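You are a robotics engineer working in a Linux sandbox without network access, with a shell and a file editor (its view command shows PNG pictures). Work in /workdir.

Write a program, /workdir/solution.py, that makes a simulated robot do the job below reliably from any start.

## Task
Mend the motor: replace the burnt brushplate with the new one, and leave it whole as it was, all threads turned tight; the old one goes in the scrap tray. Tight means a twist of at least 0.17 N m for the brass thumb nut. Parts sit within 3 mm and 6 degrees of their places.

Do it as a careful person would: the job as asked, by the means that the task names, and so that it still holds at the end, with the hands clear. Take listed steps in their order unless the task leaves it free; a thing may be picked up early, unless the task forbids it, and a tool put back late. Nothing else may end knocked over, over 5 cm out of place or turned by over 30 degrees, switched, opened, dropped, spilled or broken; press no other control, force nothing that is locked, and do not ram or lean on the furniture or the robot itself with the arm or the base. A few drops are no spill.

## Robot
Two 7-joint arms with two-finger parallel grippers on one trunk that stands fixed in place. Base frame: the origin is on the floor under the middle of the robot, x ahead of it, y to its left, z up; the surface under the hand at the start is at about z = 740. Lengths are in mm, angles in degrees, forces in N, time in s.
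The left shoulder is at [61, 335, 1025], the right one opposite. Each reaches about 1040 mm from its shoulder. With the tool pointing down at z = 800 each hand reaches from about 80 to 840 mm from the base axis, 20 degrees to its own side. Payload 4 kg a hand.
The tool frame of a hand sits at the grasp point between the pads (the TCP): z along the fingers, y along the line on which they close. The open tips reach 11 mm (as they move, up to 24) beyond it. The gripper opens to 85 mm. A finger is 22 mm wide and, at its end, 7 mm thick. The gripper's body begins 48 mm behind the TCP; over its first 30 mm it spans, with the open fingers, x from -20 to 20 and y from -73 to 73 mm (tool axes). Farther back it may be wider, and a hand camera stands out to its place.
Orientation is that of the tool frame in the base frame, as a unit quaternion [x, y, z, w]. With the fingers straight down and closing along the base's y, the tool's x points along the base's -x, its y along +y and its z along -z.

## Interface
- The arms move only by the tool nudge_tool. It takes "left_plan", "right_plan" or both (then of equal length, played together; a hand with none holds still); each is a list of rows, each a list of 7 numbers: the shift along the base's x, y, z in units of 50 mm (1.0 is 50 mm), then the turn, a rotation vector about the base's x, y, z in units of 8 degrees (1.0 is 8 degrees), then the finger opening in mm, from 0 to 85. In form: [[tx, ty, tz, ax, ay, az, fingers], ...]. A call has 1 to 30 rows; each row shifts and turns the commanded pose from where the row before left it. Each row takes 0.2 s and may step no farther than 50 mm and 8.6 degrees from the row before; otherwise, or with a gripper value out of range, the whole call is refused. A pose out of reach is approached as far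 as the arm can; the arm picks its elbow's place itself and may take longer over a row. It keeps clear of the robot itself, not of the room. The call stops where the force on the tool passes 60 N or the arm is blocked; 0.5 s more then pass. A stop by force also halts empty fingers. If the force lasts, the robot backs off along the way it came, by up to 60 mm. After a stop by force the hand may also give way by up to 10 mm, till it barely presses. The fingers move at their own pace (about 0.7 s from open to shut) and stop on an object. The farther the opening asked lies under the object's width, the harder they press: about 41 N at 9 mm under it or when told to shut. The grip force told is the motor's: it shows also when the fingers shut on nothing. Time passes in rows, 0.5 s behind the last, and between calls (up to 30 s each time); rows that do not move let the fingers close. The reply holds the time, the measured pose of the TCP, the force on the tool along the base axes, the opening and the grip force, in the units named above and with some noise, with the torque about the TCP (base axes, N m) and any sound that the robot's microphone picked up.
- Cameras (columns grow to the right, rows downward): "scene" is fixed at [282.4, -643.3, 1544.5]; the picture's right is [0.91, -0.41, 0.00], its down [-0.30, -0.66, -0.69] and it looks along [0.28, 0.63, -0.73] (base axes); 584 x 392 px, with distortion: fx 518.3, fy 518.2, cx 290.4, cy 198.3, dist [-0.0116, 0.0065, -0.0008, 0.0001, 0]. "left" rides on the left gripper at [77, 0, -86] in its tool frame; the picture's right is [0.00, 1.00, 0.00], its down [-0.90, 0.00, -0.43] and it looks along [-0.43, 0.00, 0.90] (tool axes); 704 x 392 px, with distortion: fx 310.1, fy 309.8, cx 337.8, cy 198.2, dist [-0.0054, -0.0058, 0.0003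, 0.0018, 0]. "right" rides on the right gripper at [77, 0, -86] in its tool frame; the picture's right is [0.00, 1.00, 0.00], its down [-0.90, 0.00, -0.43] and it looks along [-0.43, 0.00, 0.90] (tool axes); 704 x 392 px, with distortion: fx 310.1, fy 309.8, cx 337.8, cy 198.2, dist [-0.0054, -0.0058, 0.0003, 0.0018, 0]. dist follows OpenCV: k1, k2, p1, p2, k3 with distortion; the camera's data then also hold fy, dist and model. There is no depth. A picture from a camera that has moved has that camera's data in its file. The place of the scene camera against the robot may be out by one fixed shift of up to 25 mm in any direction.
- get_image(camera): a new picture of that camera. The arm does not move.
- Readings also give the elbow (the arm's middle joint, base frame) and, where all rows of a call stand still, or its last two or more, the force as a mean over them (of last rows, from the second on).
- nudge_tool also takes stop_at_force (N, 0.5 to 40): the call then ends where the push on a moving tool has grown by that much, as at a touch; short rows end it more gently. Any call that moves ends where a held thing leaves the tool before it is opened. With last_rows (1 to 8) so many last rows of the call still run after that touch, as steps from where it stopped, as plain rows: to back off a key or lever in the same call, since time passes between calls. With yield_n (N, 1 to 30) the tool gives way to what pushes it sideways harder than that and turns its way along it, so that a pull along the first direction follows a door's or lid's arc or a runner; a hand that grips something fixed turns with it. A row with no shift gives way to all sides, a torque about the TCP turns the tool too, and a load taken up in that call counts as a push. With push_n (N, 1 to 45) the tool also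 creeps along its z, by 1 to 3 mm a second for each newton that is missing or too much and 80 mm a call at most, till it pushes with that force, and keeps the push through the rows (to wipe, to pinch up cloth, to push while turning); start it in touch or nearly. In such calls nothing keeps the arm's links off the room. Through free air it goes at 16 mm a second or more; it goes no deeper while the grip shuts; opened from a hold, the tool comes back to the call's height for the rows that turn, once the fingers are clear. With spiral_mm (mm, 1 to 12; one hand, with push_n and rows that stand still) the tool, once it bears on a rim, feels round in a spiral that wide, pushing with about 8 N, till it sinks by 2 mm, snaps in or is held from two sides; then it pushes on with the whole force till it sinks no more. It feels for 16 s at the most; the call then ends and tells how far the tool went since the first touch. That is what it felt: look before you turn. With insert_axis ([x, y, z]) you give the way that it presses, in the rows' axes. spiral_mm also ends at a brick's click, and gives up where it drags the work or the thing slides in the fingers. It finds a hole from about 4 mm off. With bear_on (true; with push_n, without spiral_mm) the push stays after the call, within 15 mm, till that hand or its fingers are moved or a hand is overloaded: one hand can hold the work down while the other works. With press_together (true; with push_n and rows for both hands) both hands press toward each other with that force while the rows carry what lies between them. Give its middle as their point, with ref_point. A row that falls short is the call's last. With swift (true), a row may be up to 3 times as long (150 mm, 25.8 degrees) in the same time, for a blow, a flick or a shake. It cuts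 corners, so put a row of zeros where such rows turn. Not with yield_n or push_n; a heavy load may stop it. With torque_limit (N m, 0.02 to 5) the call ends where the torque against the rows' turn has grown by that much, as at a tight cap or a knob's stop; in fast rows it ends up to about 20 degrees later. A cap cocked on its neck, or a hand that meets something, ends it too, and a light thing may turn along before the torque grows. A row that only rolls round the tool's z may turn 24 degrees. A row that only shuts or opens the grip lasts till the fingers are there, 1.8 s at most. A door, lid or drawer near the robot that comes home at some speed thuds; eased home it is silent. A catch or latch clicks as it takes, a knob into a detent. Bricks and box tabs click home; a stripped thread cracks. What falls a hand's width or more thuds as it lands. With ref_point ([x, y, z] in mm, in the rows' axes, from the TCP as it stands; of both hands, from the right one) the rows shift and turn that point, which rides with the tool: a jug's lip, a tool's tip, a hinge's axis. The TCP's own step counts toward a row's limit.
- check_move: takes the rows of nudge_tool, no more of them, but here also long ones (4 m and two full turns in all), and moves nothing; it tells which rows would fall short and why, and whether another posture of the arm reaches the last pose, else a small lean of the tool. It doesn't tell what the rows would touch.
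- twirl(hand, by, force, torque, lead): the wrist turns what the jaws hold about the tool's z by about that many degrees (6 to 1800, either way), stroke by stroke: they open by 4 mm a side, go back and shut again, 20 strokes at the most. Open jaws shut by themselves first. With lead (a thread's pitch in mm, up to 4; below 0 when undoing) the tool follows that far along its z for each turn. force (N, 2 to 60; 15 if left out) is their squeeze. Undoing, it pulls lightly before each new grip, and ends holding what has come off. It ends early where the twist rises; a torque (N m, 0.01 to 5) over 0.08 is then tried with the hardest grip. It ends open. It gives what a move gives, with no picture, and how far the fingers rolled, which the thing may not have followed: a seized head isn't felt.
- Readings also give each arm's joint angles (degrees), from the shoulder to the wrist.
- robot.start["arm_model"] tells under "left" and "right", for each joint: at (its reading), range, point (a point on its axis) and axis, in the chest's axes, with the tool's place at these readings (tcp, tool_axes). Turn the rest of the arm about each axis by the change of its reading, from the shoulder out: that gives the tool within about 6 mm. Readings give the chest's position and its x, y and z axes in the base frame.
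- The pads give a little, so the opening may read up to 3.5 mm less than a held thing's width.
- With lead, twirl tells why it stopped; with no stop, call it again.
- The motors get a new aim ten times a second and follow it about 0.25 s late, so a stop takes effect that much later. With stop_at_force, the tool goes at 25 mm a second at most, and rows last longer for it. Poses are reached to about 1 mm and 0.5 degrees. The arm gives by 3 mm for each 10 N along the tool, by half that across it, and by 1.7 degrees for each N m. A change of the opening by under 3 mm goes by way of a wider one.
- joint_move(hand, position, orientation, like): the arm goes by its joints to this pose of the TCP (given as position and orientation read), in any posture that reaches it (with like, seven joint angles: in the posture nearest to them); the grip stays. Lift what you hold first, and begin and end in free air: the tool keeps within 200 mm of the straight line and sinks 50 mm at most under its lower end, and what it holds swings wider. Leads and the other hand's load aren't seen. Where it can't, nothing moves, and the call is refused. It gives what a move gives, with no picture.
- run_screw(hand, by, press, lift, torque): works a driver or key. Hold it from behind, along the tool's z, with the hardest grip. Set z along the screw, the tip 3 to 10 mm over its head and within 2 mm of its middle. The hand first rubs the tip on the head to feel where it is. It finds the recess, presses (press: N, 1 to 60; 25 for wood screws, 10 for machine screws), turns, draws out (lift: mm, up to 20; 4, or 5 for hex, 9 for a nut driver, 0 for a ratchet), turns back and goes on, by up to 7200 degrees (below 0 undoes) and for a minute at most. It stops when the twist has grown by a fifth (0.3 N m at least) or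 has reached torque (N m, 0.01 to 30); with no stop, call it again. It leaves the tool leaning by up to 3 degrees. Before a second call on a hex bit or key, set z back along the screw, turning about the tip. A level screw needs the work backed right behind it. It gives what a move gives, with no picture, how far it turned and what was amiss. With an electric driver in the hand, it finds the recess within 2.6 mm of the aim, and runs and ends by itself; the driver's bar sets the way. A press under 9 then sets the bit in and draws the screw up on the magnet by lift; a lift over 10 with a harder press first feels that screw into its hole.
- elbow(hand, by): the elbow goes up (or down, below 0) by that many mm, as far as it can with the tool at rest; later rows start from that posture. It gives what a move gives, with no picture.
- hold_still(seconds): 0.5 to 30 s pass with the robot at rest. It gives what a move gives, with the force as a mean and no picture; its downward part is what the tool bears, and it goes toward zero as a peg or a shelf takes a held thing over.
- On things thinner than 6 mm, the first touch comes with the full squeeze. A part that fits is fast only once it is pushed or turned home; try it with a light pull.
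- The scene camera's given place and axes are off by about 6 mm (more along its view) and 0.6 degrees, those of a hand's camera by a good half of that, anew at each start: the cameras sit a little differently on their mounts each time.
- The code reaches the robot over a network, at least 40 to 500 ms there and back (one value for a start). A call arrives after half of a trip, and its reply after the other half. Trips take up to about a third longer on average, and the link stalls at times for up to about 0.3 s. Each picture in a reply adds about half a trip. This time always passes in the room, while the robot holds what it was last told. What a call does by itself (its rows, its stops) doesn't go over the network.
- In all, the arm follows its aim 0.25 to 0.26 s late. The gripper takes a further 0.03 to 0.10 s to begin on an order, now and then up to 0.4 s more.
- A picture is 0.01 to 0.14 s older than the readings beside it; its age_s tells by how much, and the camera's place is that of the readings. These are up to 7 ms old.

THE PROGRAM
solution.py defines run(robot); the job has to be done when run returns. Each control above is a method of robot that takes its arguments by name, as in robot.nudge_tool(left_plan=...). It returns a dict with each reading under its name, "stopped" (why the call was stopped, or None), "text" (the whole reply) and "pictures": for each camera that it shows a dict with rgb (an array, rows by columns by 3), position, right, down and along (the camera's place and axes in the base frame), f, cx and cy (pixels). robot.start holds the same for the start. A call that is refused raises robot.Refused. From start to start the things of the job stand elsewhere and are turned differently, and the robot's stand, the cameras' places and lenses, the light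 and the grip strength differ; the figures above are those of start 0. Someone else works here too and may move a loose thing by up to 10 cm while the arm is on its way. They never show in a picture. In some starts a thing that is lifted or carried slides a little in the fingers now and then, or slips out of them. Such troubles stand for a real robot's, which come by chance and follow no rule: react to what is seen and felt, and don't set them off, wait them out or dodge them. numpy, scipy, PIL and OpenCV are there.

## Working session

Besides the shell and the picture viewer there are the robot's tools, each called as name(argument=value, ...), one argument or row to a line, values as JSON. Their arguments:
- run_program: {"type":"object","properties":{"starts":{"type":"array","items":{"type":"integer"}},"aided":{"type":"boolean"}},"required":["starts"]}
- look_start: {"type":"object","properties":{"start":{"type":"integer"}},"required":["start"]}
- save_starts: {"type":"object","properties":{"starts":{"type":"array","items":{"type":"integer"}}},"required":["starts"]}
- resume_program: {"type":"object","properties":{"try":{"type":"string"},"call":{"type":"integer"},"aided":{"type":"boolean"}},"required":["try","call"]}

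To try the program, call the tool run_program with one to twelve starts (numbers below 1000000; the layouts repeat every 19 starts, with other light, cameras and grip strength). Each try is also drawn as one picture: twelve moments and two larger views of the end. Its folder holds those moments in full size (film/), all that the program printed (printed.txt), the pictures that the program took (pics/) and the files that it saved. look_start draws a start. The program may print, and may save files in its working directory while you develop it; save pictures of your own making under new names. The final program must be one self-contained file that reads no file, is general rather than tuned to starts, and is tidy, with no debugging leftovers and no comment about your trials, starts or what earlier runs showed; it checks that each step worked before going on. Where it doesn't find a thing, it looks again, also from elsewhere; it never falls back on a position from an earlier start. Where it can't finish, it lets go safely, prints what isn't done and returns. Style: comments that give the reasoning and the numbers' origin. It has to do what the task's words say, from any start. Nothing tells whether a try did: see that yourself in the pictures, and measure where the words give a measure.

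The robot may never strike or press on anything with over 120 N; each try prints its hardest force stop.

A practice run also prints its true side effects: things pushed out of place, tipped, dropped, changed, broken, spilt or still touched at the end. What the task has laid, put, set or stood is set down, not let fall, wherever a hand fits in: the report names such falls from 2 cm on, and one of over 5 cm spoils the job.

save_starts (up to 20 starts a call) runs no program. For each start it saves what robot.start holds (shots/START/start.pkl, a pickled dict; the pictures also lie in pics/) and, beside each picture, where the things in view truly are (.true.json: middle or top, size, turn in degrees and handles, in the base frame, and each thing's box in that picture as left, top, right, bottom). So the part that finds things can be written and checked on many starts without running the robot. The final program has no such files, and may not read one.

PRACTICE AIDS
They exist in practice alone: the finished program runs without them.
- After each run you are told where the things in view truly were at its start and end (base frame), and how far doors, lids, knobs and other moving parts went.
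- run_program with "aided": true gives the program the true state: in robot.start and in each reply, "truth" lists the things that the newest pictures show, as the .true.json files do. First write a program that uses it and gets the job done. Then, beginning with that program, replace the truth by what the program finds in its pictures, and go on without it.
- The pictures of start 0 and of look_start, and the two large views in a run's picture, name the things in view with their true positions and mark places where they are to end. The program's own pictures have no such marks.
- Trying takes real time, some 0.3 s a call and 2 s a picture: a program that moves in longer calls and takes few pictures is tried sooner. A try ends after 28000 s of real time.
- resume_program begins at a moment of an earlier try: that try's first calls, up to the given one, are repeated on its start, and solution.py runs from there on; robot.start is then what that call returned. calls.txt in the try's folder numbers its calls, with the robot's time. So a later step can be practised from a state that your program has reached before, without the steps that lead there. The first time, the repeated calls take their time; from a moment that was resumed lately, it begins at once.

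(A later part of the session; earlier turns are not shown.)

```bash
cd /workdir && cat src/vision.py src/parts.py
```

```text
# ------------------------------------------------------------------------- vision

class Pose:
    """A frame: a part's has its origin in the middle of its underside."""

    def __init__(self, origin, turn=None, yaw=0.0):
        self.origin = np.array(origin, float)
        self.turn = Rotation.from_euler('z', yaw, degrees=True) if turn is None else turn

    def __call__(self, points):
        return self.turn.apply(points) + self.origin

    def __mul__(self, other):
        return Pose(self(other.origin), self.turn * other.turn)

    def inverse(self):
        return Pose(-self.turn.inv().apply(self.origin), self.turn.inv())

    def nudged(self, step):
        """Shifted (mm) and turned about its origin (degrees), along the base's axes."""
        return Pose(self.origin + step[:3], Rotation.from_rotvec(step[3:], degrees=True) * self.turn)

    @property
    def axis(self):
        return self.turn.apply([0, 0, 1])

    @property
    def tilt(self):
        return float(np.degrees(np.arccos(np.clip(self.axis[2], -1, 1))))

    @property
    def yaw(self):
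        return float(wrap(bearing(self.turn.apply([0, 1, 0])) - 90))


class Shape:
    """A part as the edges that it shows: upright cylinders (x, y, radius, bottom, top),
    which also hide what is behind them, holes (x, y, radius, z) and straight lines."""

    def __init__(self, drums, holes=(), lines=()):
        self.drums, self.holes, self.lines = list(drums), list(holes), list(lines)
        self.radius = max(np.hypot(x, y) + r for x, y, r, _, _ in self.drums)
        self.height = max([drum[4] for drum in self.drums] + [end[2] for line in self.lines for end in line])

    def edges(self, eye):
        """Points and directions of the edges that an eye (in the part's frame) can see."""
        points, directions = [], []
        circles = self.holes + [(x, y, r, z) for x, y, r, *ends in self.drums for z in ends]
        for x, y, r, z in circles:
            a = np.linspace(0, 2 * np.pi, int(20 + 1.6 * r), endpoint=False)
            points.append(np.column_stack([x + r * np.cos(a), y + r * np.sin(a), z + 0 * a]))
            directions.append(np.column_stack([-np.sin(a), np.cos(a), 0 * a]))
        lines = list(self.lines)
        for x, y, r, bottom, top in self.drums:
            aside = np.degrees(np.arccos(min(1.0, r / flat_distance(eye, (x, y)))))
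            for sign in (-1, 1):
                limb = r * heading(bearing(eye - [x, y, 0]) + sign * aside) + [x, y, 0]
                lines.append((limb + up(bottom), limb + up(top)))
        for a, b in np.array(lines, float):
            count = int(np.linalg.norm(b - a) / 2.5)
            points.append(a + np.outer((np.arange(count) + 0.5) / max(count, 1), b - a))
            directions.append(np.tile((b - a) / np.linalg.norm(b - a), (count, 1)))
        points, directions = np.vstack(points), np.vstack(directions)
        seen = ~self.hides(points, eye)
        return points[seen], directions[seen]

    def hides(self, points, eye, margin=-0.3):
        """Which points have one of the cylinders between them and the eye."""
        hidden = np.zeros(len(points), bool)
        ray = eye - points
        rise = np.where(np.abs(ray[:, 2]) < 1e-6, 1e-6, ray[:, 2])
        for x, y, r, bottom, top in self.drums:
            ends = np.sort([(z - points[:, 2]) / rise for z in (bottom - margin, top + margin)], axis=0)
            first, last = np.clip(ends, 0, 1)
            out = points[:, :2] - [x, y]
            nearest = np.clip(-(out * ray[:, :2]).sum(1) / (ray[:, :2] ** 2).sum(1), first, last)
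            hidden |= (last > first) & (np.hypot(*(out + nearest[:, None] * ray[:, :2]).T) < r + margin)
        return hidden


def best_fit(fits):
    """Of (pose, support) pairs, the one with the most support."""
    return max(fits, key=lambda found: found[1], default=(None, 0.0))


def sample(image, pixels):
    pixels = pixels.astype(np.float32)
    return cv2.remap(image, pixels[..., 0], pixels[..., 1], cv2.INTER_LINEAR)


def camera_axes(picture):
    return np.array([picture[key] for key in ('right', 'down', 'along')], float)


def tool_by_camera(picture):
    """The tool frame that a hand camera's given place implies (mount data from the manual)."""
    axes = np.array([[0, -0.903, -0.43], [1, 0, 0], [0, -0.43, 0.903]]) @ camera_axes(picture)
    return Pose(picture['position'] - np.array([77, 0, -86]) @ axes, Rotation.from_matrix(axes.T))


class View:
    """A picture with its camera. For a hand camera, `gap` is the finger opening, `shift` takes
    the given place into the frame of the arm's readings, and `fix` corrects the mount: place
    (mm) and axes (degrees), along the camera's own axes."""

    def __init__(self, picture, gap=None, shift=np.zeros(3), fix=np.zeros(6)):
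        self.source, self.picture = picture, dict(picture, position=picture['position'] + shift)
        self.given = camera_axes(picture)
        self.correct(fix)
        rgb = np.asarray(picture['rgb'], np.float32)
        # The grey table fills most of the upper half: it gives the white balance.
        upper = rgb[:len(rgb) * 3 // 5].reshape(-1, 3)
        upper = upper[upper.sum(1) >= np.percentile(upper.sum(1), 40)]
        self.colour = cv2.GaussianBlur(rgb / np.median(upper, axis=0), (0, 0), 0.7)
        self.slopes = [cv2.Sobel(self.colour, cv2.CV_32F, dx, 1 - dx, scale=1 / 8) for dx in (1, 0)]
        self.usable = np.zeros(rgb.shape[:2], np.uint8)
        self.usable[3:-3, 3:-3] = 1
        if gap is not None:
            self.blank_fingers(gap)

    def correct(self, fix):
        self.eye = self.picture['position'] + fix[:3] @ self.given
        self.axes = Rotation.from_rotvec(fix[3:], degrees=True).as_matrix() @ self.given

    def project(self, points):
        p = self.picture
        q = (points - self.eye) @ self.axes.T
        depth = np.maximum(q[..., 2], 1.0)
        x, y = np.clip(q[..., 0] / depth, -2, 2), np.clip(q[..., 1] / depth, -2, 2)
        k1, k2, p1, p2, k3 = p.get('dist', np.zeros(5))
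        r2 = x * x + y * y
        radial = 1 + r2 * (k1 + r2 * (k2 + r2 * k3))
        u = x * radial + 2 * p1 * x * y + p2 * (r2 + 2 * x * x)
        v = y * radial + 2 * p2 * x * y + p1 * (r2 + 2 * y * y)
        return np.stack([p['f'] * u + p['cx'], p.get('fy', p['f']) * v + p['cy']], axis=-1)

    def blank_fingers(self, gap):
        """Each finger is a pad (22 mm wide, 7 thick) on a linkage that widens upwards."""
        self.tool = tool_by_camera(self.picture)
        tip, inner = tip_reach(gap), gap / 2
        pad = [(x, y, z) for x in (-11.5, 11.5) for y, z in
               ((inner, tip), (inner + 8, tip), (inner, tip - 60), (inner + 16, tip - 20), (inner + 16, tip - 60))]
        link = [(x, y, z) for x in (-16, 16) for y, z in
                ((inner + 3, tip - 38), (inner + 27, tip - 40), (inner + 3, -60), (70, -48), (70, -70))]
        for side in (-1, 1):
            for corners in (pad, link):
                pixels = self.project(self.tool(np.array(corners) * [1, side, 1]))
                hull = cv2.convexHull(np.round(pixels).astype(np.int32))
                cv2.fillConvexPoly(self.usable, hull, 0)
                cv2.polylines(self.usable, [hull], True, 0, 5)

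    def shows(self, pixels):
        return sample(self.usable, pixels) > 0

    def outline(self, shape, pose, others=()):
        """A shape's visible edge points: in its own frame, as pixels, and their normals."""
        points, directions = shape.edges(pose.inverse()(self.eye))
        pixels = self.project(pose(points))
        along = self.project(pose(points + 0.1 * directions)) - pixels
        normals = along[:, ::-1] * [1, -1] / np.maximum(np.hypot(*along.T), 1e-9)[:, None]
        seen = self.shows(pixels[None])[0]
        for other, place in others:
            back = place.inverse()
            seen &= ~other.hides(back(pose(points)), back(self.eye), margin=1.0)
        return points[seen], pixels[seen], normals[seen]

    def colours(self, points):
        """Colours at the points that the picture shows."""
        pixels = self.project(np.reshape(points, (1, -1, 3)))
        return sample(self.colour, pixels)[self.shows(pixels)]

    def plan(self, centre, span, cell=1.0):
        """A square of the level plane through `centre`: its points, their colours, and which show."""
        steps = np.arange(-span, span + cell / 2, cell)
        points = np.stack([*np.meshgrid(steps, steps, indexing='ij'), np.zeros((len(steps),) * 2)], -1) + centre
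        pixels = self.project(points)
        return points, sample(self.colour, pixels), self.shows(pixels)

    def snap(self, pixels, normals, reach):
        """For each point the offset along its normal to the best edge, and its weight."""
        offsets = np.arange(-reach - 1, reach + 1.01, 0.5)
        sx, sy = (sample(slope, pixels[:, None] + offsets[:, None] * normals[:, None]) for slope in self.slopes)
        across = ((sx * normals[:, :1, None] + sy * normals[:, 1:, None]) ** 2).mean(-1)
        square = (across / ((sx * sx + sy * sy).mean(-1) + 1e-12))[:, 1:-1]    # 1 where the edge runs as expected
        before, here, after = np.sqrt([across[:, :-2], across[:, 1:-1], across[:, 2:]])
        merit = np.sqrt(here) * square * ((here >= before) & (here > after)) * np.exp(-(offsets[1:-1] / reach) ** 2)
        best = np.arange(len(pixels)), merit.argmax(1)
        bend = np.minimum(before[best] - 2 * here[best] + after[best], -1e-9)
        offset = offsets[1:-1][best[1]] + np.clip(0.25 * (before[best] - after[best]) / bend, -0.5, 0.5)
        clear = np.clip((here[best] - FAINT) / (CLEAR - FAINT), 0, 1)
        return offset, (merit[best] > 0) * clear * np.clip((square[best] - 0.6) / 0.3, 0, 1)

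    def fit(self, shape, pose, slack, others=(), reaches=(5, 3, 2, 2)):
        """Moves a pose till the shape's edges lie on the picture's. `slack` tells how far it is
        likely to be off: x, y, z in mm, then the turns about them in degrees. Returns the pose
        and the share of edge points that were found within a pixel."""
        slack, step = np.array(slack, float), np.zeros(6)
        for reach in (*reaches, 0):
            now = pose.nudged(step * slack)
            points, pixels, normals = self.outline(shape, now, others)
            if len(points) < 25:
                return now, 0.0
            offset, weight = self.snap(pixels, normals, reach or 2)
            if not reach:
                return now, float(np.mean(np.sqrt(weight) * (np.abs(offset) < 1.0)))
            # Points far from their edge may have caught another one, so they count less.
            weight = np.sqrt(weight / (1 + (offset / (0.3 * reach)) ** 2))
            moved = [self.project(pose.nudged((step + 0.01 * k) * slack)(points)) - pixels for k in np.eye(6)]
            slopes = (np.array(moved) * normals).sum(-1).T * weight[:, None] / 0.01
            step = step + np.linalg.solve(slopes.T @ slopes + np.eye(6), slopes.T @ (offset * weight) - step)

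    def circles(self, centre, span, radius, count=6):
        """Places near `centre` where a level circle of this radius shows best."""
        points, colour, shown = self.plan(centre, span + radius + 3)
        colour = cv2.GaussianBlur(colour, (0, 0), 0.8)
        gx, gy = np.gradient(colour, axis=(0, 1))
        xx, yy, xy = (gx * gx).mean(-1), (gy * gy).mean(-1), (gx * gy).mean(-1)
        scale = cv2.erode(shown.astype(np.uint8), np.ones((5, 5))) / (xx + yy + (2 * FAINT) ** 2)
        x, y = np.mgrid[(slice(-int(radius) - 3, int(radius) + 4),) * 2]
        ring, twice = np.exp(-(np.hypot(x, y) - radius) ** 2 / 1.5), 2 * np.arctan2(y, x)
        score = (cv2.filter2D(((xx - yy) * scale).astype(np.float32), -1, ring * np.cos(twice))
                 + cv2.filter2D((2 * xy * scale).astype(np.float32), -1, ring * np.sin(twice))) / ring.sum()
        peaks = ((score == cv2.dilate(score, np.ones((7, 7)))) & (score > 0.15)
                 & (np.linalg.norm(points - centre, axis=-1) <= span))
        return points[peaks][np.argsort(-score[peaks])[:count]]

    def patches(self, centre, span, tint, least, cell=2.0):
        """Points of each patch of a colour, of at least that many square mm, on a level plane."""
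        points, colour, shown = self.plan(centre, span, cell)
        mask = cv2.morphologyEx((has_tint(colour, tint) & shown).astype(np.uint8), cv2.MORPH_CLOSE, np.ones((3, 3)))
        count, labels, stats, _ = cv2.connectedComponentsWithStats(mask)
        return [points[labels == k] for k in range(1, count) if stats[k, cv2.CC_STAT_AREA] * cell ** 2 >= least]


FAINT, CLEAR = 0.006, 0.035     # colour slopes (table greys a pixel) of its mottling and of a clear edge

# Ranges of red/green, blue/green and brightness, the table being (1, 1, 1).
TINTS = {'red': ((2.1, 99), (0.55, 1.6), (0.15, 9)), 'orange': ((1.42, 2.1), (0, 0.82), (0.2, 9)),
         'brass': ((1.02, 1.47), (0, 0.66), (0.12, 9)), 'blue': ((0, 0.82), (1.14, 9), (0.12, 9)),
         'cream': ((0.95, 1.15), (0.78, 1.02), (0.95, 9)), 'grey': ((0.85, 1.15), (0.86, 1.22), (0.4, 9)),
         'black': ((0.7, 1.5), (0.6, 1.4), (0, 0.48)), 'glare': ((0.8, 1.3), (0, 1.2), (1.15, 9)),
         'pink': ((1.45, 99), (0.76, 1.6), (0.15, 9))}


def has_tint(colour, tint):
    green = np.maximum(colour[..., 1], 1e-3)
    measures = colour[..., 0] / green, colour[..., 2] / green, colour.mean(-1)
    return np.all([(low <= m) & (m <= high) for m, (low, high) in zip(measures, TINTS[tint])], axis=0)
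# -------------------------------------------------------------------------- parts
# Sizes were measured in the hand camera's pictures and by touch. Each part's own frame is
# as it sits in the motor: the studs on y, the plate's red block on -x.

STUDS = (-38.0, 38.0)
BOSS_TOP, NUT_TOP = 110.6, 123.0        # over the table
PITCH, THREAD = 1.0, 6.0                # a nut has six turns to go


def rectangle(direction, inner, outer, half_width, z):
    out, side = heading(direction), half_width * heading(direction + 90)
    corners = [r * out + s * side + up(z) for r, s in ((inner, -1), (outer, -1), (outer, 1), (inner, 1))]
    return list(zip(corners, corners[1:] + corners[:1]))


def ring_points(radius, z):
    return np.array([radius * heading(a) + up(z) for a in range(0, 360, 15)])


NUT = Shape([(0, 0, 7.0, 1.2, 15), (0, 0, 12.2, 15, 26)], [(0, 0, 3.18, 26), (0, 0, 3.18, 0)])
COVER = Shape([(0, 0, 50.45, 0, 24.7), (0, 0, 17.7, 24.7, 38.6)], [(0, y, 3.5, 24.7) for y in STUDS])
DISC = Shape([(0, 0, 31, 0, 1.4), (0, 0, 9.9, 1.4, 10)], [(0, 0, 5.8, 10)])
PLATE = Shape([(0, 0, 44.2, 0, 3.0)], [(0, 0, 15, 3.0)] + [(0, y, 3.4, 3.0) for y in STUDS],
              [line for a in (45, 135, 225, 315) for line in rectangle(a, 17.9, 33.7, 5.95, 15.2)]
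              + rectangle(180, 31.9, 41.7, 7.75, 12.1))
BODY = Shape([(0, 0, 50, 0, 72)])


class Part:
    """What all loose parts share. The class attributes of each kind are:
    rim (radius and height of its plainest circle), face (points of its main colour), tints,
    width (between the pads), opening (to get round it), hold (TCP over its underside),
    grips (yaws of the hand against its own), seat (its underside over the table, in the
    motor), entry (how far over its seat it meets the studs or the shaft), yaw_slack (0 if
    it is round) and least_support (the share of its edges that a true find shows)."""

    def __init__(self, name, pose, home=None):
        self.name, self.pose, self.home = name, pose, home
        self.held = None        # its pose in the tool frame while it is held
        self.lost = False       # if so, its pose is only where to begin looking

    @property
    def clearance(self):
        """How far the open hand draws back from the grip to be 6 mm clear of it."""
        return self.shape.height + tip_reach(self.opening) + 6 - self.hold

    def coloured(self, view, pose):
        colours = view.colours(pose(self.face))
        return len(colours) >= 8 and np.any([has_tint(colours, tint) for tint in self.tints], axis=0).mean() > 0.45

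    def guesses(self, view, origin):
        """Poses at this place, with the yaws that the picture suggests."""
        return [Pose(origin, yaw=self.pose.yaw)]

    def settle(self, view, guess, others):
        """Fits a guess that rests on its level. A camera may be off by 10 mm along its view, so
        the height is left free, and then put right along the line of sight."""
        pose, support = view.fit(self.shape, guess, [3, 3, 2, 0, 0, 10 if guess.tilt else self.yaw_slack], others)
        sunk, ray = guess.origin[2] - pose.origin[2], pose(up(self.rim[1])) - view.eye
        return pose.nudged([*ray * sunk / ray[2], 0, 0, 0]), support - 0.01 * abs(sunk)

    def search(self, view, near, span, others=()):
        """(pose, support) of each such part that rests on the level of `near`, within `span` of it."""
        radius, z = self.rim
        finds = []
        for centre in view.circles(near + up(z), span, radius):
            if not self.coloured(view, Pose(centre - up(z))):
                continue
            level = best_fit(self.settle(view, guess, others) for guess in self.guesses(view, centre - up(z)))
            # It may lean on something, but only a clearly better fit tells so.
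            pose, support = view.fit(self.shape, level[0], [3, 3, 3, 8, 8, self.yaw_slack], others, (7, 5, 3, 2, 2))
            finds.append((pose, support - 0.1) if pose.tilt > 4 and support - 0.1 > level[1] else level)
        return [found for found in finds if found[1] >= self.least_support]

    def seated(self, view):
        """Its home pose if the picture shows it sitting there, else None."""
        pose, support = view.fit(self.shape, self.home, [2, 2, 3, 0, 0, 0], reaches=(3, 2, 2))
        shift = pose.origin - self.home.origin
        sits = support > 0.45 and np.hypot(*shift[:2]) < 2.0 and abs(shift[2]) < 2.0
        return self.home if sits and self.coloured(view, self.home) else None

    def is_home(self):
        return np.linalg.norm(self.pose.origin - self.home.origin) < 2.5 and self.pose.tilt < 4


class Nut(Part):
    shape, rim, face, tints = NUT, (12.25, 26), ring_points(8, 26), ('brass', 'glare')
    width, opening, hold, grips = 24.5, 38.0, 36.0, range(0, 360, 30)
    seat, entry, yaw_slack, least_support = 97.0, 10.0, 0, 0.5
    head = up(20.5)     # the middle of its knurled head
    # How it can come to rest after a fall, as tilt and height of its origin: on the edges of
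    # both shank and head, on the head's side, or upside down.
    fallen = ((70.5, 6.6), (90.0, 12.2), (180.0, 26.0))

    def fit_fallen(self, view, patch, others):
        """The fallen pose for a brass patch. Its edges are dull, so its silhouette counts as much."""
        middle = patch.mean(0)
        around, _, shown = view.plan(middle, 40)
        around, ray = around[shown], view.eye - middle

        def covered(pose, points):
            return points[NUT.hides(pose.inverse()(points), pose.inverse()(view.eye), margin=0.0)]

        def overlap(pose):
            both = len(covered(pose, patch))
            return both / (len(covered(pose, around)) + len(patch) - both)

        guesses = []
        for tilt, z in self.fallen:
            for yaw in range(0, 360, 12 if tilt < 180 else 360):
                turn = Rotation.from_euler('ZY', [yaw, tilt], degrees=True)
                pose = Pose(at_height(middle + ray * 11 / ray[2] - turn.apply(up(17)), middle[2] + z), turn)
                guesses.append(Pose(pose.origin + middle - np.vstack([covered(pose, around), middle]).mean(0), turn))
        fits = [self.settle(view, guess, others) for guess in sorted(guesses, key=overlap)[-5:]]
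        return best_fit((pose, (support + overlap(pose)) / 2) for pose, support in fits)

    def search(self, view, near, span, others=()):
        fallen = [self.fit_fallen(view, patch, others) for patch in view.patches(near, span + 40, 'brass', 250, 1.0)
                  if np.ptp(patch, axis=0).max() < 70]
        return super().search(view, near, span, others) + [found for found in fallen if found[1] > 0.55]

    @property
    def raised(self):
        return self.pose.origin[2] - self.home.origin[2]

    def put_on_stud(self, raised):
        self.pose = Pose(self.home(up(np.clip(raised, 0, THREAD))))

    def on_stud(self):
        return flat_distance(self.pose.origin, self.home.origin) < 4 and self.raised < THREAD + 2 and self.pose.tilt < 10


class Cover(Part):
    shape, rim, face, tints = COVER, (50.45, 24.7), ring_points(30, 24.7), ('grey',)
    # Held by the boss, the fingers square to the studs: both holes then stay in view.
    width, opening, hold, grips = 36.0, 54.0, 49.0, (-90, 90)
    seat, entry, yaw_slack, least_support = 72.0, 14.0, 4, 0.45

    def guesses(self, view, origin):
        """The two holes are the darkest places on their circle."""
        yaws = self.pose.yaw + np.arange(-90, 90, 1.5)
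        holes = np.array([[origin + y * heading(a + 90) + up(24.7) for y in STUDS] for a in yaws])
        pixels = view.project(holes)
        dark = np.where(view.shows(pixels), sample(view.colour, pixels).mean(-1), 0.8).sum(1)
        return [Pose(origin, yaw=yaws[cv2.blur(dark[:, None], (1, 3)).argmin()])]


class Disc(Part):
    shape, rim, face, tints = DISC, (31.0, 1.4), ring_points(22, 1.4), ('cream',)
    width, opening, hold, grips = 20.0, 36.0, 26.5, (-90, 90)
    seat, entry, yaw_slack, least_support = 90.0, 17.0, 0, 0.5


class Plate(Part):
    shape, rim, face, tints = PLATE, (44.2, 3.0), ring_points(40.5, 3.0), ('orange',)
    # Held by the outer faces of two opposite brush holders.
    width, opening, hold, grips = 68.0, 80.0, 21.2, (-135, -45, 45, 135)
    seat, entry, yaw_slack, least_support = 75.0, 32.0, 5, 0.45

    def guesses(self, view, origin):
        """The red block is the reddest place on its circle."""
        yaws = np.arange(0, 360, 3.0)
        block = np.array([[origin - 36 * heading(a + b) + up(12) for b in (-9, -3, 3, 9)] for a in yaws])
        red, green, blue = np.moveaxis(sample(view.colour, view.project(block)), -1, 0)
        redness = np.minimum(red / np.maximum(green, 0.02), 2.6) * (blue > 0.7 * green)
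        return [Pose(origin, yaw=yaws[redness.sum(1).argmax()] + turn) for turn in (-5, 0, 5)]

    def marked(self, view, pose):
        """Whether the red block shows where this pose has it."""
        return has_tint(view.colours(pose(ring_points(2.5, 12) - [36, 0, 0])), 'pink').sum() > 12

    def seated(self, view):
        return super().seated(view) if self.marked(view, self.home) else None


class BurntPlate(Plate):
    """Black on the black motor, it shows there by little but its red block."""
    tints, least_support = ('black',), 0.25

    def search(self, view, near, span, others=()):
        return [found for found in super().search(view, near, span, others) if self.marked(view, found[0])]

    def seated(self, view):
        ways = (self.home * Pose([0, 0, 0], yaw=turn) for turn in (0, 180))
        return next((way for way in ways if self.coloured(view, way) and self.marked(view, way)), None)
```

```bash
cd /workdir && cat src/dev.py src/exp3.py; cat t26.py vlib.py; cat lg.sh lg2.sh; grep -n "joint" runs/021_*/log.txt | cut -c1-260 | head -40
```

```text
# ======================= practice harness (not part of the final program)
import pickle, sys, functools, traceback
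np.set_printoptions(suppress=True, precision=1, linewidth=200)
LOG = open('log.txt', 'w', buffering=1)
DEV = dict(job=None, n=0, calls=0, t=0, truth=None, depth=0, last=None)
def log(*a): print(f"[{DEV['calls']:3} {DEV['t']:6.1f}]", ' ' * DEV['depth'], *a, file=LOG)
KEY = {'nut': 13, 'cover': 19.5, 'disc': 5, 'new': 7.5, 'burnt': 7.5}
def truth_of(part, pose):
    key = [k for k in KEY if k in part.name][0]
    c = [t for t in DEV['truth'] or [] if key in t['name'] and 'centre' in t]
    if not c or pose is None: return f'{part.name}: est {None if pose is None else pose.origin} {pose and round(pose.yaw, 1)} {pose and round(pose.tilt, 1)} truth {[(t["centre"], t["yaw"], t["tilt"]) for t in c]}'
    mid = pose(up(KEY[key])); t = min(c, key=lambda t: np.linalg.norm(mid - t['centre']))
    return f"{part.name}: err {mid - t['centre']} yaw {0 if key in ('nut',) else wrap(pose.yaw - t['yaw'] - 90):.1f} tilt {pose.tilt:.1f} | true {t['centre']} {t['yaw']} {t['tilt']}"
class Spy:
    def __init__(s, robot): s.r = robot; s.start = robot.start; s.Refused = robot.Refused; s.state = robot.start
    def __getattr__(s, name):
        def call(**k):
            DEV['calls'] += 1
            o = getattr(s.r, name)(**k)
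            job = DEV['job']
            if name == 'get_image':
                arm = [a for a in job.arms if a.name == k['camera']]
                DEV['truth'] = o.get('truth'); DEV['n'] += 1
                p = dict(o['pictures'][k['camera']]); p['png'] = cv2.imencode('.png', p.pop('rgb'))[1]
                fr = [f.name for f in traceback.extract_stack() if f.name not in ('look', 'call', 'wrapped', '<lambda>', '<genexpr>')]
                pickle.dump(dict(pictures={k['camera']: p}, truth=o.get('truth'), state={a: b for a, b in arm[0].reply.items() if a not in ('pictures', 'truth', 'arm_model')},
                                 fix=arm[0].mount_fix, shift=np.mean(arm[0].shifts, 0), table=job.table, motor=job.motor and (job.motor.origin, job.motor.yaw),
                                 tray=job.tray and (job.tray.origin, job.tray.yaw),
                                 parts=[(q.name, q.pose and (q.pose.origin, q.pose.turn.as_quat()), q.held and (q.held.origin, q.held.turn.as_quat())) for q in job.parts]),
                            open(f"p{DEV['calls']:03}_{fr[-1]}.pkl", 'wb'))
                log('picture', fr[-1])
            elif name != 'check_move':
                DEV['t'] = o['time']; h = 'left' if 'left_plan' in k or k.get('hand') == 'left' else 'right'
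                arm = job.arms[h == 'right']
                if name == 'joint_move': log(o['text'].replace(chr(10), ' | ')[:600])
                goal = arm.aim + 50 * np.array(k[h + '_plan'])[:, :3].sum(0) if h + '_plan' in k else arm.aim
                e = angles_of(Rotation.from_quat(o[h + '_orientation']))
                extra = [l for l in o['text'].split('\n') if not l.startswith(('left_', 'right_', 'chest', 'time', 'left joints', 'right joints'))]
                log(name[:5], h[0], len(k.get(h + '_plan', [])), {a: b for a, b in k.items() if 'plan' not in a} or '', np.array(o[h + '_position']), 'd', np.array(o[h + '_position']) - goal, e, 'F', o[h + '_wrist_force'], 'T', o[h + '_ft_torque'], 'gap', o[h + '_finger_gap'], o[h + '_grip_force'], 'J7', np.round(o[h + '_joint angles'][3:]), *[x.split('; the comm')[0] for x in extra])
            return o
        return call
def trace(name, after=None):
    f = getattr(Job, name)
    @functools.wraps(f)
    def wrapped(self, *a, **k):
        part = [x for x in a if isinstance(x, Part)]
        log('>', name, *[x.name for x in part]); DEV['depth'] += 1
        try:
            r = f(self, *a, **k)
        except Exception as t:
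            if DEV['last'] is not t: log('TROUBLE', t if isinstance(t, Trouble) else traceback.format_exc())
            DEV['last'] = t
            raise
        finally:
            DEV['depth'] -= 1
        if after: log('<', name, after(self, a, part[0] if part else None, r))
        return r
    setattr(Job, name, wrapped)
for n in 'grip lift take set_down thread undo screw_on run_down tighten free_hand let_go release scrap install remove note_way_round find_missing stand_back'.split(): trace(n)
for n in ('take_aslant','stand_up'):
    if hasattr(Job, n): trace(n)
trace('find_motor', lambda j, a, p, r: (j.motor.origin, j.motor.yaw))
trace('measure_motor', lambda j, a, p, r: (np.round(j.motor.origin, 2).tolist(), round(j.motor.yaw, 2), np.round(j.worker.mount_fix, 2).tolist(), j.worker.name))
trace('calibrate_on', lambda j, a, p, r: (np.round(a[0].mount_fix, 2).tolist(), truth_of(p, p.pose)))
trace('list_parts', lambda j, a, p, r: (j.new.pose.origin, j.new.lost, j.tray and j.tray.origin))
for n in ('confirm', 'hunt'): trace(n, lambda j, a, p, r: truth_of(p, p.pose))
trace('measure_hold', lambda j, a, p, r: f"held {p.held.origin} {angles_of(p.held.turn)} " + truth_of(p, a[0].carried(p)))
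trace('feel_height', lambda j, a, p, r: round(r - a[1][2], 2))
trace('lean_over', lambda j, a, p, r: (a[1:], r, round(j.cramp(j.nuts[0], a[1], a[2:]), 1)))
trace('check_tray', lambda j, a, p, r: (j.tray.origin, [t.get('top') for t in DEV['truth'] or [] if 'tray' in t['name']]))
def audit(job):
    """With the aid: how much farther each nut turns under the hardest twist."""
    def yaw(nut):
        job.worker.look()
        t = min((t for t in DEV['truth'] if 'nut' in t['name']), key=lambda t: flat_distance(t['centre'], nut.home.origin))
        return t['yaw']
    for nut in job.nuts:
        if not nut.is_home(): continue
        job.grip_on_stud(nut, sum(job.stroke_ends(nut)) / 2 + 60)
        a = yaw(nut); job.worker.twirl(90, 1.0); b = yaw(nut)
        job.release(job.worker, nut, nut.home)
        print('AUDIT', nut.name, 'turned on by', wrap(a - b))
    job.stand_back(job.worker)
def run(robot):
    job = DEV['job'] = Job(Spy(robot)); job.run()
    print('calls', DEV['calls'], 'pictures', DEV['n'], 'time', DEV['t'])
    if robot.start.get('truth') and job.worker:
        try: audit(job)
        except Exception as e: print('audit failed', e)


def run(robot):
    job = DEV['job'] = Job(Spy(robot))
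    rng = np.random.default_rng(int(np.asarray(robot.start['pictures']['scene']['rgb']).sum()))
    job.find_motor(); job.measure_motor(); job.find_missing()
    arm, nut = job.worker, job.nuts[0]
    def tries(name, f):
        if not (job.attempt(name, f) or any(job.attempt(name, job.free_hand, job.find_missing, f) for _ in range(7))): raise Trouble('gave up')
    tries('remove', lambda: job.remove(nut))
    def pick():
        job.sight(arm, nut)
        head = nut.pose(nut.head); lying = 35 < nut.pose.tilt < 145
        for _ in range(60):
            yaw = arm.unwound(bearing(nut.pose.axis) + (rng.choice([0, 0, 180]) if lying else rng.uniform(0, 360)), head); pitch = rng.choice([20, 20, 0])
            if yaw is None: continue
            tcp = job.round_head(head, yaw, pitch)
            if job.cramp(nut, tcp, (yaw, pitch)) < 3 and job.lean_over(arm, tcp, yaw, pitch): break
        else: return job.take_aslant(arm, nut)
        job.close_on(arm, nut, tcp, (yaw, pitch, 0)); job.lift(arm, nut)
    def put(near):
        for _ in range(2000):
            spot = job.motor(rng.uniform(*((64, 105) if near else (130, 200))) * heading(rng.uniform(80, 280)))
            rel = spot - job.motor.origin
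            if rel[0] > -66 and abs(rel[1]) < 86 or not job.reaches(arm, spot, TRAVEL) or flat_distance(spot, job.new.pose.origin) < 80 or job.off_tray_middle(spot) < 100: continue
            yaw, pitch = rng.uniform(*arm.yaw_range(spot)), rng.choice([-55, -50, -30, 20, 30] if near else [-50])
            tcp = spot + up(20.5) - attitude(yaw, pitch).apply(nut.held(nut.head))
            if job.cramp(nut, tcp - up(12), (yaw, pitch)) < 2 and job.lean_over(arm, tcp, yaw, pitch): break
        arm.feel(tcp + up(8), 4, step=5) or arm.feel(tcp - up(16), 2.5, step=1.0)
        job.release(arm, nut, arm.carried(nut)); job.rise(arm); nut.lost = True; job.find_missing()
    for trial in range(3):
        log('==== topple')
        if rng.random() < 0.6: tries('topple', lambda: (pick(), put(False)))
        tries('topple', lambda: (pick(), put(True)))
        log('==== recover'); t0 = DEV['t']
        print('fallen', round(nut.pose.tilt), 'heading', round(bearing(nut.pose.axis)), 'at', nut.pose(up(13)) - job.motor.origin, arm.name)
        tries('take', lambda: (job.take(arm, nut), job.park(arm, nut)))
        print('recovered in', round(DEV['t'] - t0), truth_of(nut, nut.pose))
    job.stand_back(arm)
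from vlib import *
import glob,time
fs=[]
for d in sorted(glob.glob('runs/018_*')):
    L=open(d+'/log.txt').read().split('\n')
    for l in L:
        if 'TROUBLE' in l: fs+=glob.glob(d+'/p%03d_*'%int(l[1:4]))
ims=[]
for f in fs:
    v=dload(f)
    for t in true(v,'nut'):
        c=np.array(t['centre'])
        if c[2]>800: continue
        n=Nut('n',Pose(at_height(c,v.table))); n.least_support=0
        P=[p for p in v.patches(at_height(c,v.table+12),45,'brass',20)]
        finds=n.search(v,at_height(c,v.table),25)
        finds.sort(key=lambda f:-f[1])
        print(v.name,t['centre'],t['tilt'],t['yaw'],[(len(p)*4,np.ptp(p,axis=0)[:2]) for p in P],np.median(v.colours(c+ring_points(4,0)),0),'|',[(p(up(13))-c,round(p.tilt),round(p.yaw),round(s,2)) for p,s in finds])
        ims.append(draw(v,[(NUT,finds[0][0] if finds else Pose(at_height(c,740)))],sc=2,box=320))
sheet(ims,4)
import pickle,glob,sys
exec(''.join(open('src/'+f+'.py').read() for f in ('head','arm','vision','parts')))
np.set_printoptions(suppress=True,precision=2,linewidth=160)
def load(f,fix=np.zeros(6),shift=np.zeros(3)):
    o=pickle.load(open(f,'rb')); c,p=list(o['pictures'].items())[0]
    gap=o['state'][c+'_finger_gap'] if 'state' in o else None
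    v=View(p,gap,shift,fix); v.truth=o.get('truth'); v.cam=c; v.state=o.get('state'); v.name=f
    return v
def true(v,key):
    return [t for t in v.truth if key in t['name'] and 'centre' in t]
def draw(v,items,sc=3,box=None,mask=True):
    im=cv2.resize(np.ascontiguousarray(v.picture['rgb'][...,::-1]),None,fx=sc,fy=sc,interpolation=cv2.INTER_CUBIC)
    if mask:
        cs,_=cv2.findContours(cv2.resize(v.usable,None,fx=sc,fy=sc,interpolation=0),cv2.RETR_LIST,cv2.CHAIN_APPROX_SIMPLE); cv2.drawContours(im,cs,-1,(255,128,0),1)
    allp=[]
    for sh,po in items:
        pts,px,n=v.outline(sh,po)
        if not len(px): continue
        off,w=v.snap(px,n,2); allp.append(px)
        for q,o,ww in zip(px,off,w):
            cv2.circle(im,tuple(np.round((q+.5)*sc-.5).astype(int)),1,(0,255,0) if abs(o)<1 and ww>.2 else (0,0,255),-1)
    if box:
        c=(np.vstack(allp).mean(0) if allp else np.array([352,196]))*sc
        im=cv2.getRectSubPix(im,(box,box),tuple(map(float,np.round(c))))
    cv2.putText(im,getattr(v,'name','')[-26:],(4,14),0,.45,(0,255,255),1)
    return im
def sheet(ims,cols,out='v/a.png'):
    ims=list(ims)
    while len(ims)%cols: ims.append(ims[0]*0)
    cv2.imwrite(out,np.vstack([np.hstack(ims[k:k+cols]) for k in range(0,len(ims),cols)]))

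def shift_of(files):
    d=[]
    for f in files:
        o=pickle.load(open(f,'rb')); c,p=list(o['pictures'].items())[0]
        d.append(np.array(o['state'][c+'_position'])-tool_by_camera(p).origin)
    return np.mean(d,0)
def circle_fit(items,x,y,r,z,shape,reach=2.5,fixz=False,name='',sel=None):
    """items: (view,pose); fits radius and height of one circle"""
    a=np.linspace(0,2*np.pi,120,endpoint=False); u=np.c_[np.cos(a),np.sin(a),0*a]; t=np.c_[-np.sin(a),np.cos(a),0*a]
    P=lambda r,z:u*r+[x,y,z]
    for it in range(4):
        M=[]
        for v,po in items:
            px=v.project(po(P(r,z))); al=v.project(po(P(r,z)+.1*t))-px; n=al[:,::-1]*[1,-1]/np.hypot(*al.T)[:,None]
            ok=v.shows(px[None])[0]&~shape.hides(P(r,z),po.inverse()(v.eye),-1.0)
            if ok.sum()<3: continue
            off,w=v.snap(px[ok],n[ok],reach); M.append((v,po,ok,px[ok]+off[:,None]*n[ok],n[ok],w))
        f=lambda q:np.concatenate([((v.project(po(P(q[0],q[1])[ok]))-tg)*n).sum(1)*w for v,po,ok,tg,n,w in M]+[[(q[1]-z)*(1000 if fixz else .1)]])
        o=least_squares(f,[r,z],loss='cauchy',f_scale=.5); r,z=o.x
    w=np.concatenate([m[5] for m in M])
    print(f'{name} r {r:.2f} z {z:.2f} med|res| {np.median(np.abs(o.fun[:-1][w>.3])):.2f} clear {np.mean(w>.3):.2f} n {len(w)}')

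def dload(f):
    """dev-harness pickle"""
    o=pickle.load(open(f,'rb')); c,p=list(o['pictures'].items())[0]
    p=dict(p); p['rgb']=cv2.imdecode(p['png'],1)
    v=View(p,o['state'][c+'_finger_gap'],o['shift'],o['fix']); v.truth=o.get('truth'); v.cam=c; v.state=o['state']; v.name=f; v.o=o
    v.motor=o['motor'] and Pose(o['motor'][0],yaw=o['motor'][1]); v.table=o['table']
    return v
#!/bin/bash
# lg.sh RUN FROM TO : compact log between call numbers
awk -v a=$2 -v b=$3 '{n=$0; sub(/^\[ */,"",n); n=n+0; if (n>=a && n<=b) print}' runs/$1/log.txt | sed -E 's/stopped in row/STOP/; s/\((right|left) hand\): the force on the tool changed by as much as was asked//; s/ J7 \[[^]]*\]//; s/\{.stop_at_force.: ([0-9.]+)\}/f\1/; s/ +/ /g' | { if [ "$4" = T ]; then cat; else sed -E 's/ T \[[^]]*\]//'; fi; } | cut -c1-${5:-230}
#!/bin/bash
# lg2.sh RUN PATTERN N : the N lines before the first match
grep -m${4:-1} -B$3 "$2" runs/$1/log.txt | sed -E 's/stopped in row/STOP/; s/\((right|left) hand\): the force on the tool changed by as much as was asked//; s/\{.stop_at_force.: ([0-9.]+)\}/f\1/; s/ T \[[^]]*\]//; s/ +/ /g' | cut -c1-260
runs/021_start10/log.txt:212:[150  322.7]     nudge l 4  [407.7  38.1 775.6] d [ 2.2 -1.6 -1.9] [123.1 -54.9   0.1] F [0.4, 0.2, 0.4] T [-0.02, 0.0, -0.02] gap 38.5 0.0 J7 [145. 154.  77. -54.] left hand out of reach, approached as far as the arm can: row 3 (r
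runs/021_start11/log.txt:213:[150  335.6]   nudge l 4  [410.7  14.9 771.8] d [ 4.6 -2.5 -3.5] [145.1 -54.9  -0.9] F [0.4, 0.0, -0.8] T [0.01, -0.04, 0.0] gap 38.3 0.0 J7 [ 145.  162.  110. -111.] left hand out of reach, approached as far as the arm can: row 3 
runs/021_start2/log.txt:279:    self.reply = self.robot.joint_move(hand=self.name, position=point.tolist(), like=self.posture,
runs/021_start2/log.txt:306:    self.reply = self.robot.joint_move(hand=self.name, position=point.tolist(), like=self.posture,
runs/021_start2/log.txt:333:    self.reply = self.robot.joint_move(hand=self.name, position=point.tolist(), like=self.posture,
runs/021_start2/log.txt:360:    self.reply = self.robot.joint_move(hand=self.name, position=point.tolist(), like=self.posture,
runs/021_start2/log.txt:387:    self.reply = self.robot.joint_move(hand=self.name, position=point.tolist(), like=self.posture,
runs/021_start2/log.txt:414:    self.reply = self.robot.joint_move(hand=self.name, position=point.tolist(), like=self.posture,
runs/021_start2/log.txt:441:    self.reply = self.robot.joint_move(hand=self.name, position=point.tolist(), like=self.posture,
runs/021_start2/log.txt:468:    self.reply = self.robot.joint_move(hand=self.name, position=point.tolist(), like=self.posture,
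```

```bash
cd /workdir && sed -n 225,285p runs/021_start2/log.txt | sed -E 's/ T \[[^]]*\]//; s/ +/ /g' | cut -c1-250; cat runs/021_start2/printed.txt | cut -c1-300
```

```text
[160 355.1] nudge l 5 {'stop_at_force': 6.0} [475.1 51.7 767.5] d [ 0.7 -0.7 -0.4] [-71.4 19.9 -0. ] F [0.5, 0.2, 0.5] gap 37.8 0.0 J7 [112. -69. 31. -72.]
[161 356.3] nudge l 1 [475.3 51.9 767.4] d [ 0.5 -0.1 -0.3] [-71.4 19.8 0.1] F [-0.2, 0.1, 0.5] gap 23.9 31.4 J7 [112. -69. 31. -72.]
[162 357.5] nudge l 2 [475.2 51.8 767.4] d [ 0.4 -0.2 -0.3] [-71.4 19.8 0.1] F [0.0, -0.9, -0.3] gap 23.9 31.8 J7 [112. -69. 31. -72.]
[162 357.5] > lift right nut
[163 358.7] nudge l 2 {'stop_at_force': 20.0} [475.3 51.5 774.6] d [ 0.5 -0.5 -0.5] [-71.4 19.9 -0. ] F [-0.3, -0.2, -1.4] gap 23.9 32.1 J7 [112. -67. 31. -74.]
[164 360.7] nudge l 6 [475.9 50.8 910. ] d [ 0.9 -1. 0.2] [-71.4 -0.2 0. ] F [0.4, -0.3, -0.3] gap 23.9 31.5 J7 [ 88. -33. 68. -115.]
[164 360.7] > lean_over
[165 367.5] nudge l 30 [535.3 96. 910.2] d [ 1.3 -0.6 0.4] [41.5 -0.1 -0.2] F [0.2, -0.5, -0.1] gap 23.9 32.0 J7 [ 80. 8. 63. 106.]
[166 369.8] nudge l 8 [549.6 106.9 909.5] d [ 1.9 -0.1 -0.3] [-15.9 -0. 0.1] F [0.6, 0.2, -1.1] gap 23.9 31.9 J7 [ 78. 18. 66. 158.]
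[168 371.7] nudge l 4 [550.1 107.2 862.5] d [ 2.4 0.2 -0.3] [-16. 20.1 0.2] F [0.1, 0.3, -0.6] gap 23.9 31.8 J7 [105. 41. 30. 134.]
[168 371.7] < lean_over ((array([547.7, 107. , 774.4]), -15.879463625314964, np.int64(20)), True, 0.0)
[169 375.9] nudge l 17 {'stop_at_force': 4} [549.2 105.7 782. ] d [ 1.5 -1.3 -0.4] [-16.2 20. 0.3] F [0.1, -0.2, -0.5] gap 23.9 32.3 J7 [108. 51. 16. 122.]
[170 380.4] nudge l 24 {'stop_at_force': 2.5} [549.6 107.6 767.5] d [1.9 0.6 9.1] [-16.2 20. 0.3] F [0.0, 0.1, 0.3] gap 23.9 32.0 J7 [109. 53. 14. 120.] stopped in row 19 (left hand): the force on the tool changed by as much as was asked
[170 380.4] > release right nut
[171 381.6] nudge l 1 [548.8 106.6 767.1] d [ 0.2 -0.5 -0.4] [-16.2 20. 0.3] F [0.3, 0.2, 0.1] gap 38.4 0.0 J7 [109. 53. 14. 120.]
[172 382.6] nudge l 1 [548.9 106.6 767.2] d [ 0.3 -0.5 -0.3] [-16.1 20.1 0.2] F [0.3, 0.1, -0.5] gap 38.4 0.1 J7 [109. 53. 14. 120.]
[173 384.1] nudge l 4 [543.4 108. 784.5] d [ 0.9 -0.8 -0.2] [-16.1 20.1 0.2] F [1.3, 0.4, -0.2] gap 38.4 0.0 J7 [110. 52. 16. 121.]
[174 386.2] nudge l 6 [542. 110.1 909.6] d [-0.6 1.4 -0.2] [-16.1 0.1 0.2] F [-0.5, -0.3, 0.7] gap 38.4 0.0 J7 [ 80. 28. 67. 150.]
[174 386.2] > find_missing
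[174 386.2] > hunt right nut
[175 387.7] nudge l 3 [548.4 101.3 973.6] d [ 0.8 0.2 -1.2] [-0.2 0.1 0.1] F [-0.2, 0.6, -0.6] gap 84.7 0.1 J7 [ 71. 23. 77. 139.]
[176 387.7] picture lookouts
[176 387.7] < hunt right nut: err [-0.2 -0.3 -0.3] yaw 0.0 tilt 70.5 | true [561.0, 105.0, 751.0] 56.0 71
[176 387.7] ==== recover
[176 387.7] > take right nut
[177 391.3] nudge l 5 [573.6 102.3 881.4] d [ 1. 0.6 -1.4] [-14.4 -0.3 -0. ] F [0.5, -0.2, 0.8] gap 84.7 0.1 J7 [ 74. 29. 68. 150.]
[178 391.3] picture sight
[178 391.3] > confirm right nut
[178 391.3] < confirm right nut: err [-0.3 -0.3 -0.3] yaw 0.0 tilt 70.5 | true [561.0, 105.0, 751.0] 56.0 71
[178 391.3] > take_aslant right nut
[178 391.3] > lean_over
[179 393.4] nudge l 2 [575.1 102.4 907.9] d [ 2.4 0.7 -1.9] [-14.4 -0.2 -0. ] F [0.2, 1.3, -0.1] gap 84.7 0.0 J7 [ 71. 28. 71. 151.]
[180 394.6] nudge l 2 [547.4 108.7 907.8] d [ 1.7 -0.3 -2. ] [-16. -0.1 -0. ] F [0.3, 0.0, 0.2] gap 84.7 0.0 J7 [ 78. 28. 68. 151.]
[182 397.0] nudge l 5 [546.3 108. 862.9] d [ 0.6 -1. 0.1] [-16. 30. 0.3] F [0.1, -0.3, -0.1] gap 84.7 0.0 J7 [116. 73. 14. 99.]
[182 397.0] < lean_over ((array([545.7, 109. , 767.9]), np.float64(-15.853398668944035), 30), True, 0.0)
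[183 399.3] nudge l 5 [537.3 112.1 783.3] d [ 0.4 0.6 -0.5] [-15.9 30. 0.2] F [0.3, -0.6, 0.1] gap 37.6 0.1 J7 [120. 123. 20. 50.]
[184 400.5] nudge l 2 [537.3 112.1 783.1] d [ 0.3 0.6 -0.6] [-15.9 30. 0.2] F [0.4, -0.5, 0.4] gap 37.6 0.1 J7 [120. 123. 20. 50.]
[185 402.3] nudge l 5 {'stop_at_force': 6.0} [546.6 108.1 766.7] d [ 0.9 -0.9 -1.2] [-15.9 30. 0.2] F [1.2, 0.2, -0.7] gap 37.6 0.0 J7 [119. 125. 22. 50.]
[186 403.6] nudge l 1 [546.4 108.2 766.4] d [ 0.2 -0.3 -0.9] [-15.9 30. 0.2] F [0.1, -0.2, -0.8] gap 23.9 31.5 J7 [119. 125. 22. 50.]
[187 404.8] nudge l 2 [546.4 108.2 766.4] d [ 0.2 -0.3 -0.9] [-15.9 30. 0.2] F [-0.8, 0.3, 0.3] gap 23.9 32.0 J7 [119. 125. 22. 50.]
[187 404.8] > lift right nut
[188 406.0] nudge l 2 {'stop_at_force': 20.0} [546.7 108.7 774. ] d [ 0.5 0.2 -0.7] [-15.9 29.9 0.2] F [0.9, -0.4, -0.3] gap 23.9 32.0 J7 [119. 123. 20. 51.]
[189 409.1] nudge l 6 [545.1 109.2 910.8] d [-1.3 0.6 1. ] [-16.2 -0.1 -0. ] F [-0.4, -1.1, -1.4] gap 23.9 31.8 J7 [ 81. 142. -74. 21.]
[190 411.2] nudge l 6 [ 544.7 109.4 1070.7] d [-0.4 0.2 0.9] [-9.8 0.2 0.1] F [0.2, 1.0, -0.6] gap 23.9 32.0 J7 [ 61. 147. -96. 8.]
[191 411.2] TROUBLE Traceback (most recent call last):
 File "solution.py", line 1589, in wrapped
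 r = f(self, *a, **k)
 File "solution.py", line 1114, in lift
 self.rise(arm)
 ~~~~~~~~~^^^^^
 File "solution.py", line 770, in rise
 return arm.unwind(self.aside(arm))
 ~~~~~~~~~~^^^^^^^^^^^^^^^^^
 File "solution.py", line 226, in unwind
 self.reply = self.robot.joint_move(hand=self.name, position=point.tolist(), like=self.posture,
 ~~~~~~~~~~~~~~~~~~~~~^^^^^^^^^^^^^^^^^^^^^^^^^^^^^^^^^^^^^^^^^^^^^^^^^^^^^^^^^^^^
 orientation=attitude(self.easy_yaw(point)).as_quat().tolist())
 ^^^^^^^^^^^^^^^^^^^^^^^^^^^^^^^^^^^^^^^^^^^^^^^^^^^^^^^^^^^^^^
 File "solution.py", line 1559, in call
 o = getattr(s.r, name)(**k)
fallen 70 heading 169 at [-94.9 -20.3  10.9] left
recovered in 71 right nut: err [-0.2 -0.3 -0.2] yaw 0.0 tilt 0.0 | true [525.0, 140.0, 753.0] -70.0 0
fallen 70 heading 166 at [-74.1  54.9  10.9] left
take: it found no way there; nothing moved
take: it found no way there; nothing moved
take: it found no way there; nothing moved
take: it found no way there; nothing moved
take: it found no way there; nothing moved
take: it found no way there; nothing moved
take: it found no way there; nothing moved
take: it found no way there; nothing moved
Traceback (most recent call last):
  File "solution.py", line 1666, in run
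    tries('take', lambda: (job.take(arm, nut), job.park(arm, nut)))
    ~~~~~^^^^^^^^^^^^^^^^^^^^^^^^^^^^^^^^^^^^^^^^^^^^^^^^^^^^^^^^^^
  File "solution.py", line 1638, in tries
    if not (job.attempt(name, f) or any(job.attempt(name, job.free_hand, job.find_missing, f) for _ in range(7))): raise Trouble('gave up')
                                                                                                                   ^^^^^^^^^^^^^^^^^^^^^^^^
<run_path>.Trouble: gave up
```

```bash
cd /workdir && grep -n "TROUBLE\|< \|====" runs/021_start1/log.txt | cut -c1-220; cat runs/021_start1/printed.txt | cut -c1-300; ls runs/021_start1
```

```text
7:[  3    4.5]   < list_parts (array([535.9, 184.7, 740. ]), False, array([ 566.3, -229.2,  744. ]))
8:[  3    4.5]  < find_motor (array([586.3,  -3.2, 740. ]), -0.3111441833641493)
25:[ 17   29.6]   < feel_height 0.1
27:[ 17   29.6]   < list_parts (array([535.9, 184.6, 740.1]), False, array([ 558.8, -220.7,  744.1]))
28:[ 17   29.6]  < measure_motor ([584.84, 0.29, 740.1], 0.19, [3.02, -0.04, -4.79, -0.35, -0.0, 0.19], 'right')
67:[ 48  141.8]     TROUBLE the right nut has slipped out of the fingers
75:[ 52  145.5]   < hunt right nut: err [-1.3  0.6  0.3] yaw 0.0 tilt 90.0 | true [516.0, 102.0, 752.0] 172.0 90
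77:[ 52  145.5]  ==== topple
82:[ 55  150.1]  < confirm right nut: err [-0.6  0.2  0.3] yaw 0.0 tilt 90.0 | true [516.0, 102.0, 752.0] 172.0 90
87:[ 59  157.2]  < lean_over ((array([514.3,  94.7, 766.1]), np.float64(-98.26491883827981), np.int64(0)), True, 0.0)
99:[ 69  170.0]   TROUBLE right arm stopped in row 1 (right hand): the held thing left the tool
107:[ 73  176.3]   < hunt right nut: err [-19.9  -1.9  13.6] yaw 0.0 tilt 0.0 | true [585.0, 38.0, 850.0] -90.0 0
111:[ 75  180.6]   TROUBLE the right nut is not seen where it should be
124:[ 84  202.3]   < hunt right nut: err [-20.    6.5  13.6] yaw 0.0 tilt 0.0 | true [585.0, 38.0, 850.0] -90.0 0
128:[ 86  207.4]   TROUBLE the right nut is not seen where it should be
141:[ 95  230.0]   < hunt right nut: err [-19.8   7.   13.6] yaw 0.0 tilt 0.0 | true [585.0, 38.0, 850.0] -90.0 0
145:[ 97  235.4]   TROUBLE the right nut is not seen where it should be
158:[106  255.7]   < hunt right nut: err [-20.2   6.5  13.6] yaw 0.0 tilt 0.0 | true [585.0, 38.0, 850.0] -90.0 0
162:[108  261.3]   TROUBLE the right nut is not seen where it should be
175:[117  281.1]   < hunt right nut: err [-20.4   7.   13.6] yaw 0.0 tilt 0.0 | true [585.0, 38.0, 850.0] -90.0 0
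179:[119  285.4]   TROUBLE the right nut is not seen where it should be
192:[128  308.4]   < hunt right nut: err [-20.1   7.2  13.6] yaw 0.0 tilt 0.0 | true [585.0, 38.0, 850.0] -90.0 0
196:[130  313.9]   TROUBLE the right nut is not seen where it should be
209:[139  334.4]   < hunt right nut: err [-20.5   7.1  13.6] yaw 0.0 tilt 0.0 | true [585.0, 38.0, 850.0] -90.0 0
213:[141  339.0]   TROUBLE the right nut is not seen where it should be
remove: the right nut has slipped out of the fingers
topple: right arm stopped in row 1 (right hand): the held thing left the tool
topple: the right nut is not seen where it should be
topple: the right nut is not seen where it should be
topple: the right nut is not seen where it should be
topple: the right nut is not seen where it should be
topple: the right nut is not seen where it should be
topple: the right nut is not seen where it should be
topple: the right nut is not seen where it should be
Traceback (most recent call last):
  File "solution.py", line 1662, in run
    if rng.random() < 0.6: tries('topple', lambda: (pick(), put(False)))
                           ~~~~~^^^^^^^^^^^^^^^^^^^^^^^^^^^^^^^^^^^^^^^^
  File "solution.py", line 1638, in tries
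    if not (job.attempt(name, f) or any(job.attempt(name, job.free_hand, job.find_missing, f) for _ in range(7))): raise Trouble('gave up')
                                                                                                                   ^^^^^^^^^^^^^^^^^^^^^^^^
<run_path>.Trouble: gave up
calls.txt
film
film.png
log.txt
p003_find_motor.pkl
p005_measure_motor.pkl
p007_measure_motor.pkl
p009_measure_motor.pkl
p011_measure_motor.pkl
p013_measure_motor.pkl
p052_lookouts.pkl
p055_sight.pkl
p073_lookouts.pkl
p075_sight.pkl
p078_lookouts.pkl
p080_lookouts.pkl
p082_lookouts.pkl
p084_lookouts.pkl
p086_sight.pkl
p089_lookouts.pkl
p091_lookouts.pkl
p093_lookouts.pkl
p095_lookouts.pkl
p097_sight.pkl
p100_lookouts.pkl
p102_lookouts.pkl
p104_lookouts.pkl
p106_lookouts.pkl
p108_sight.pkl
p111_lookouts.pkl
p113_lookouts.pkl
p115_lookouts.pkl
p117_lookouts.pkl
p119_sight.pkl
p122_lookouts.pkl
p124_lookouts.pkl
p126_lookouts.pkl
p128_lookouts.pkl
p130_sight.pkl
p133_lookouts.pkl
p135_lookouts.pkl
p137_lookouts.pkl
p139_lookouts.pkl
p141_sight.pkl
pics
printed.txt
solution.py
```

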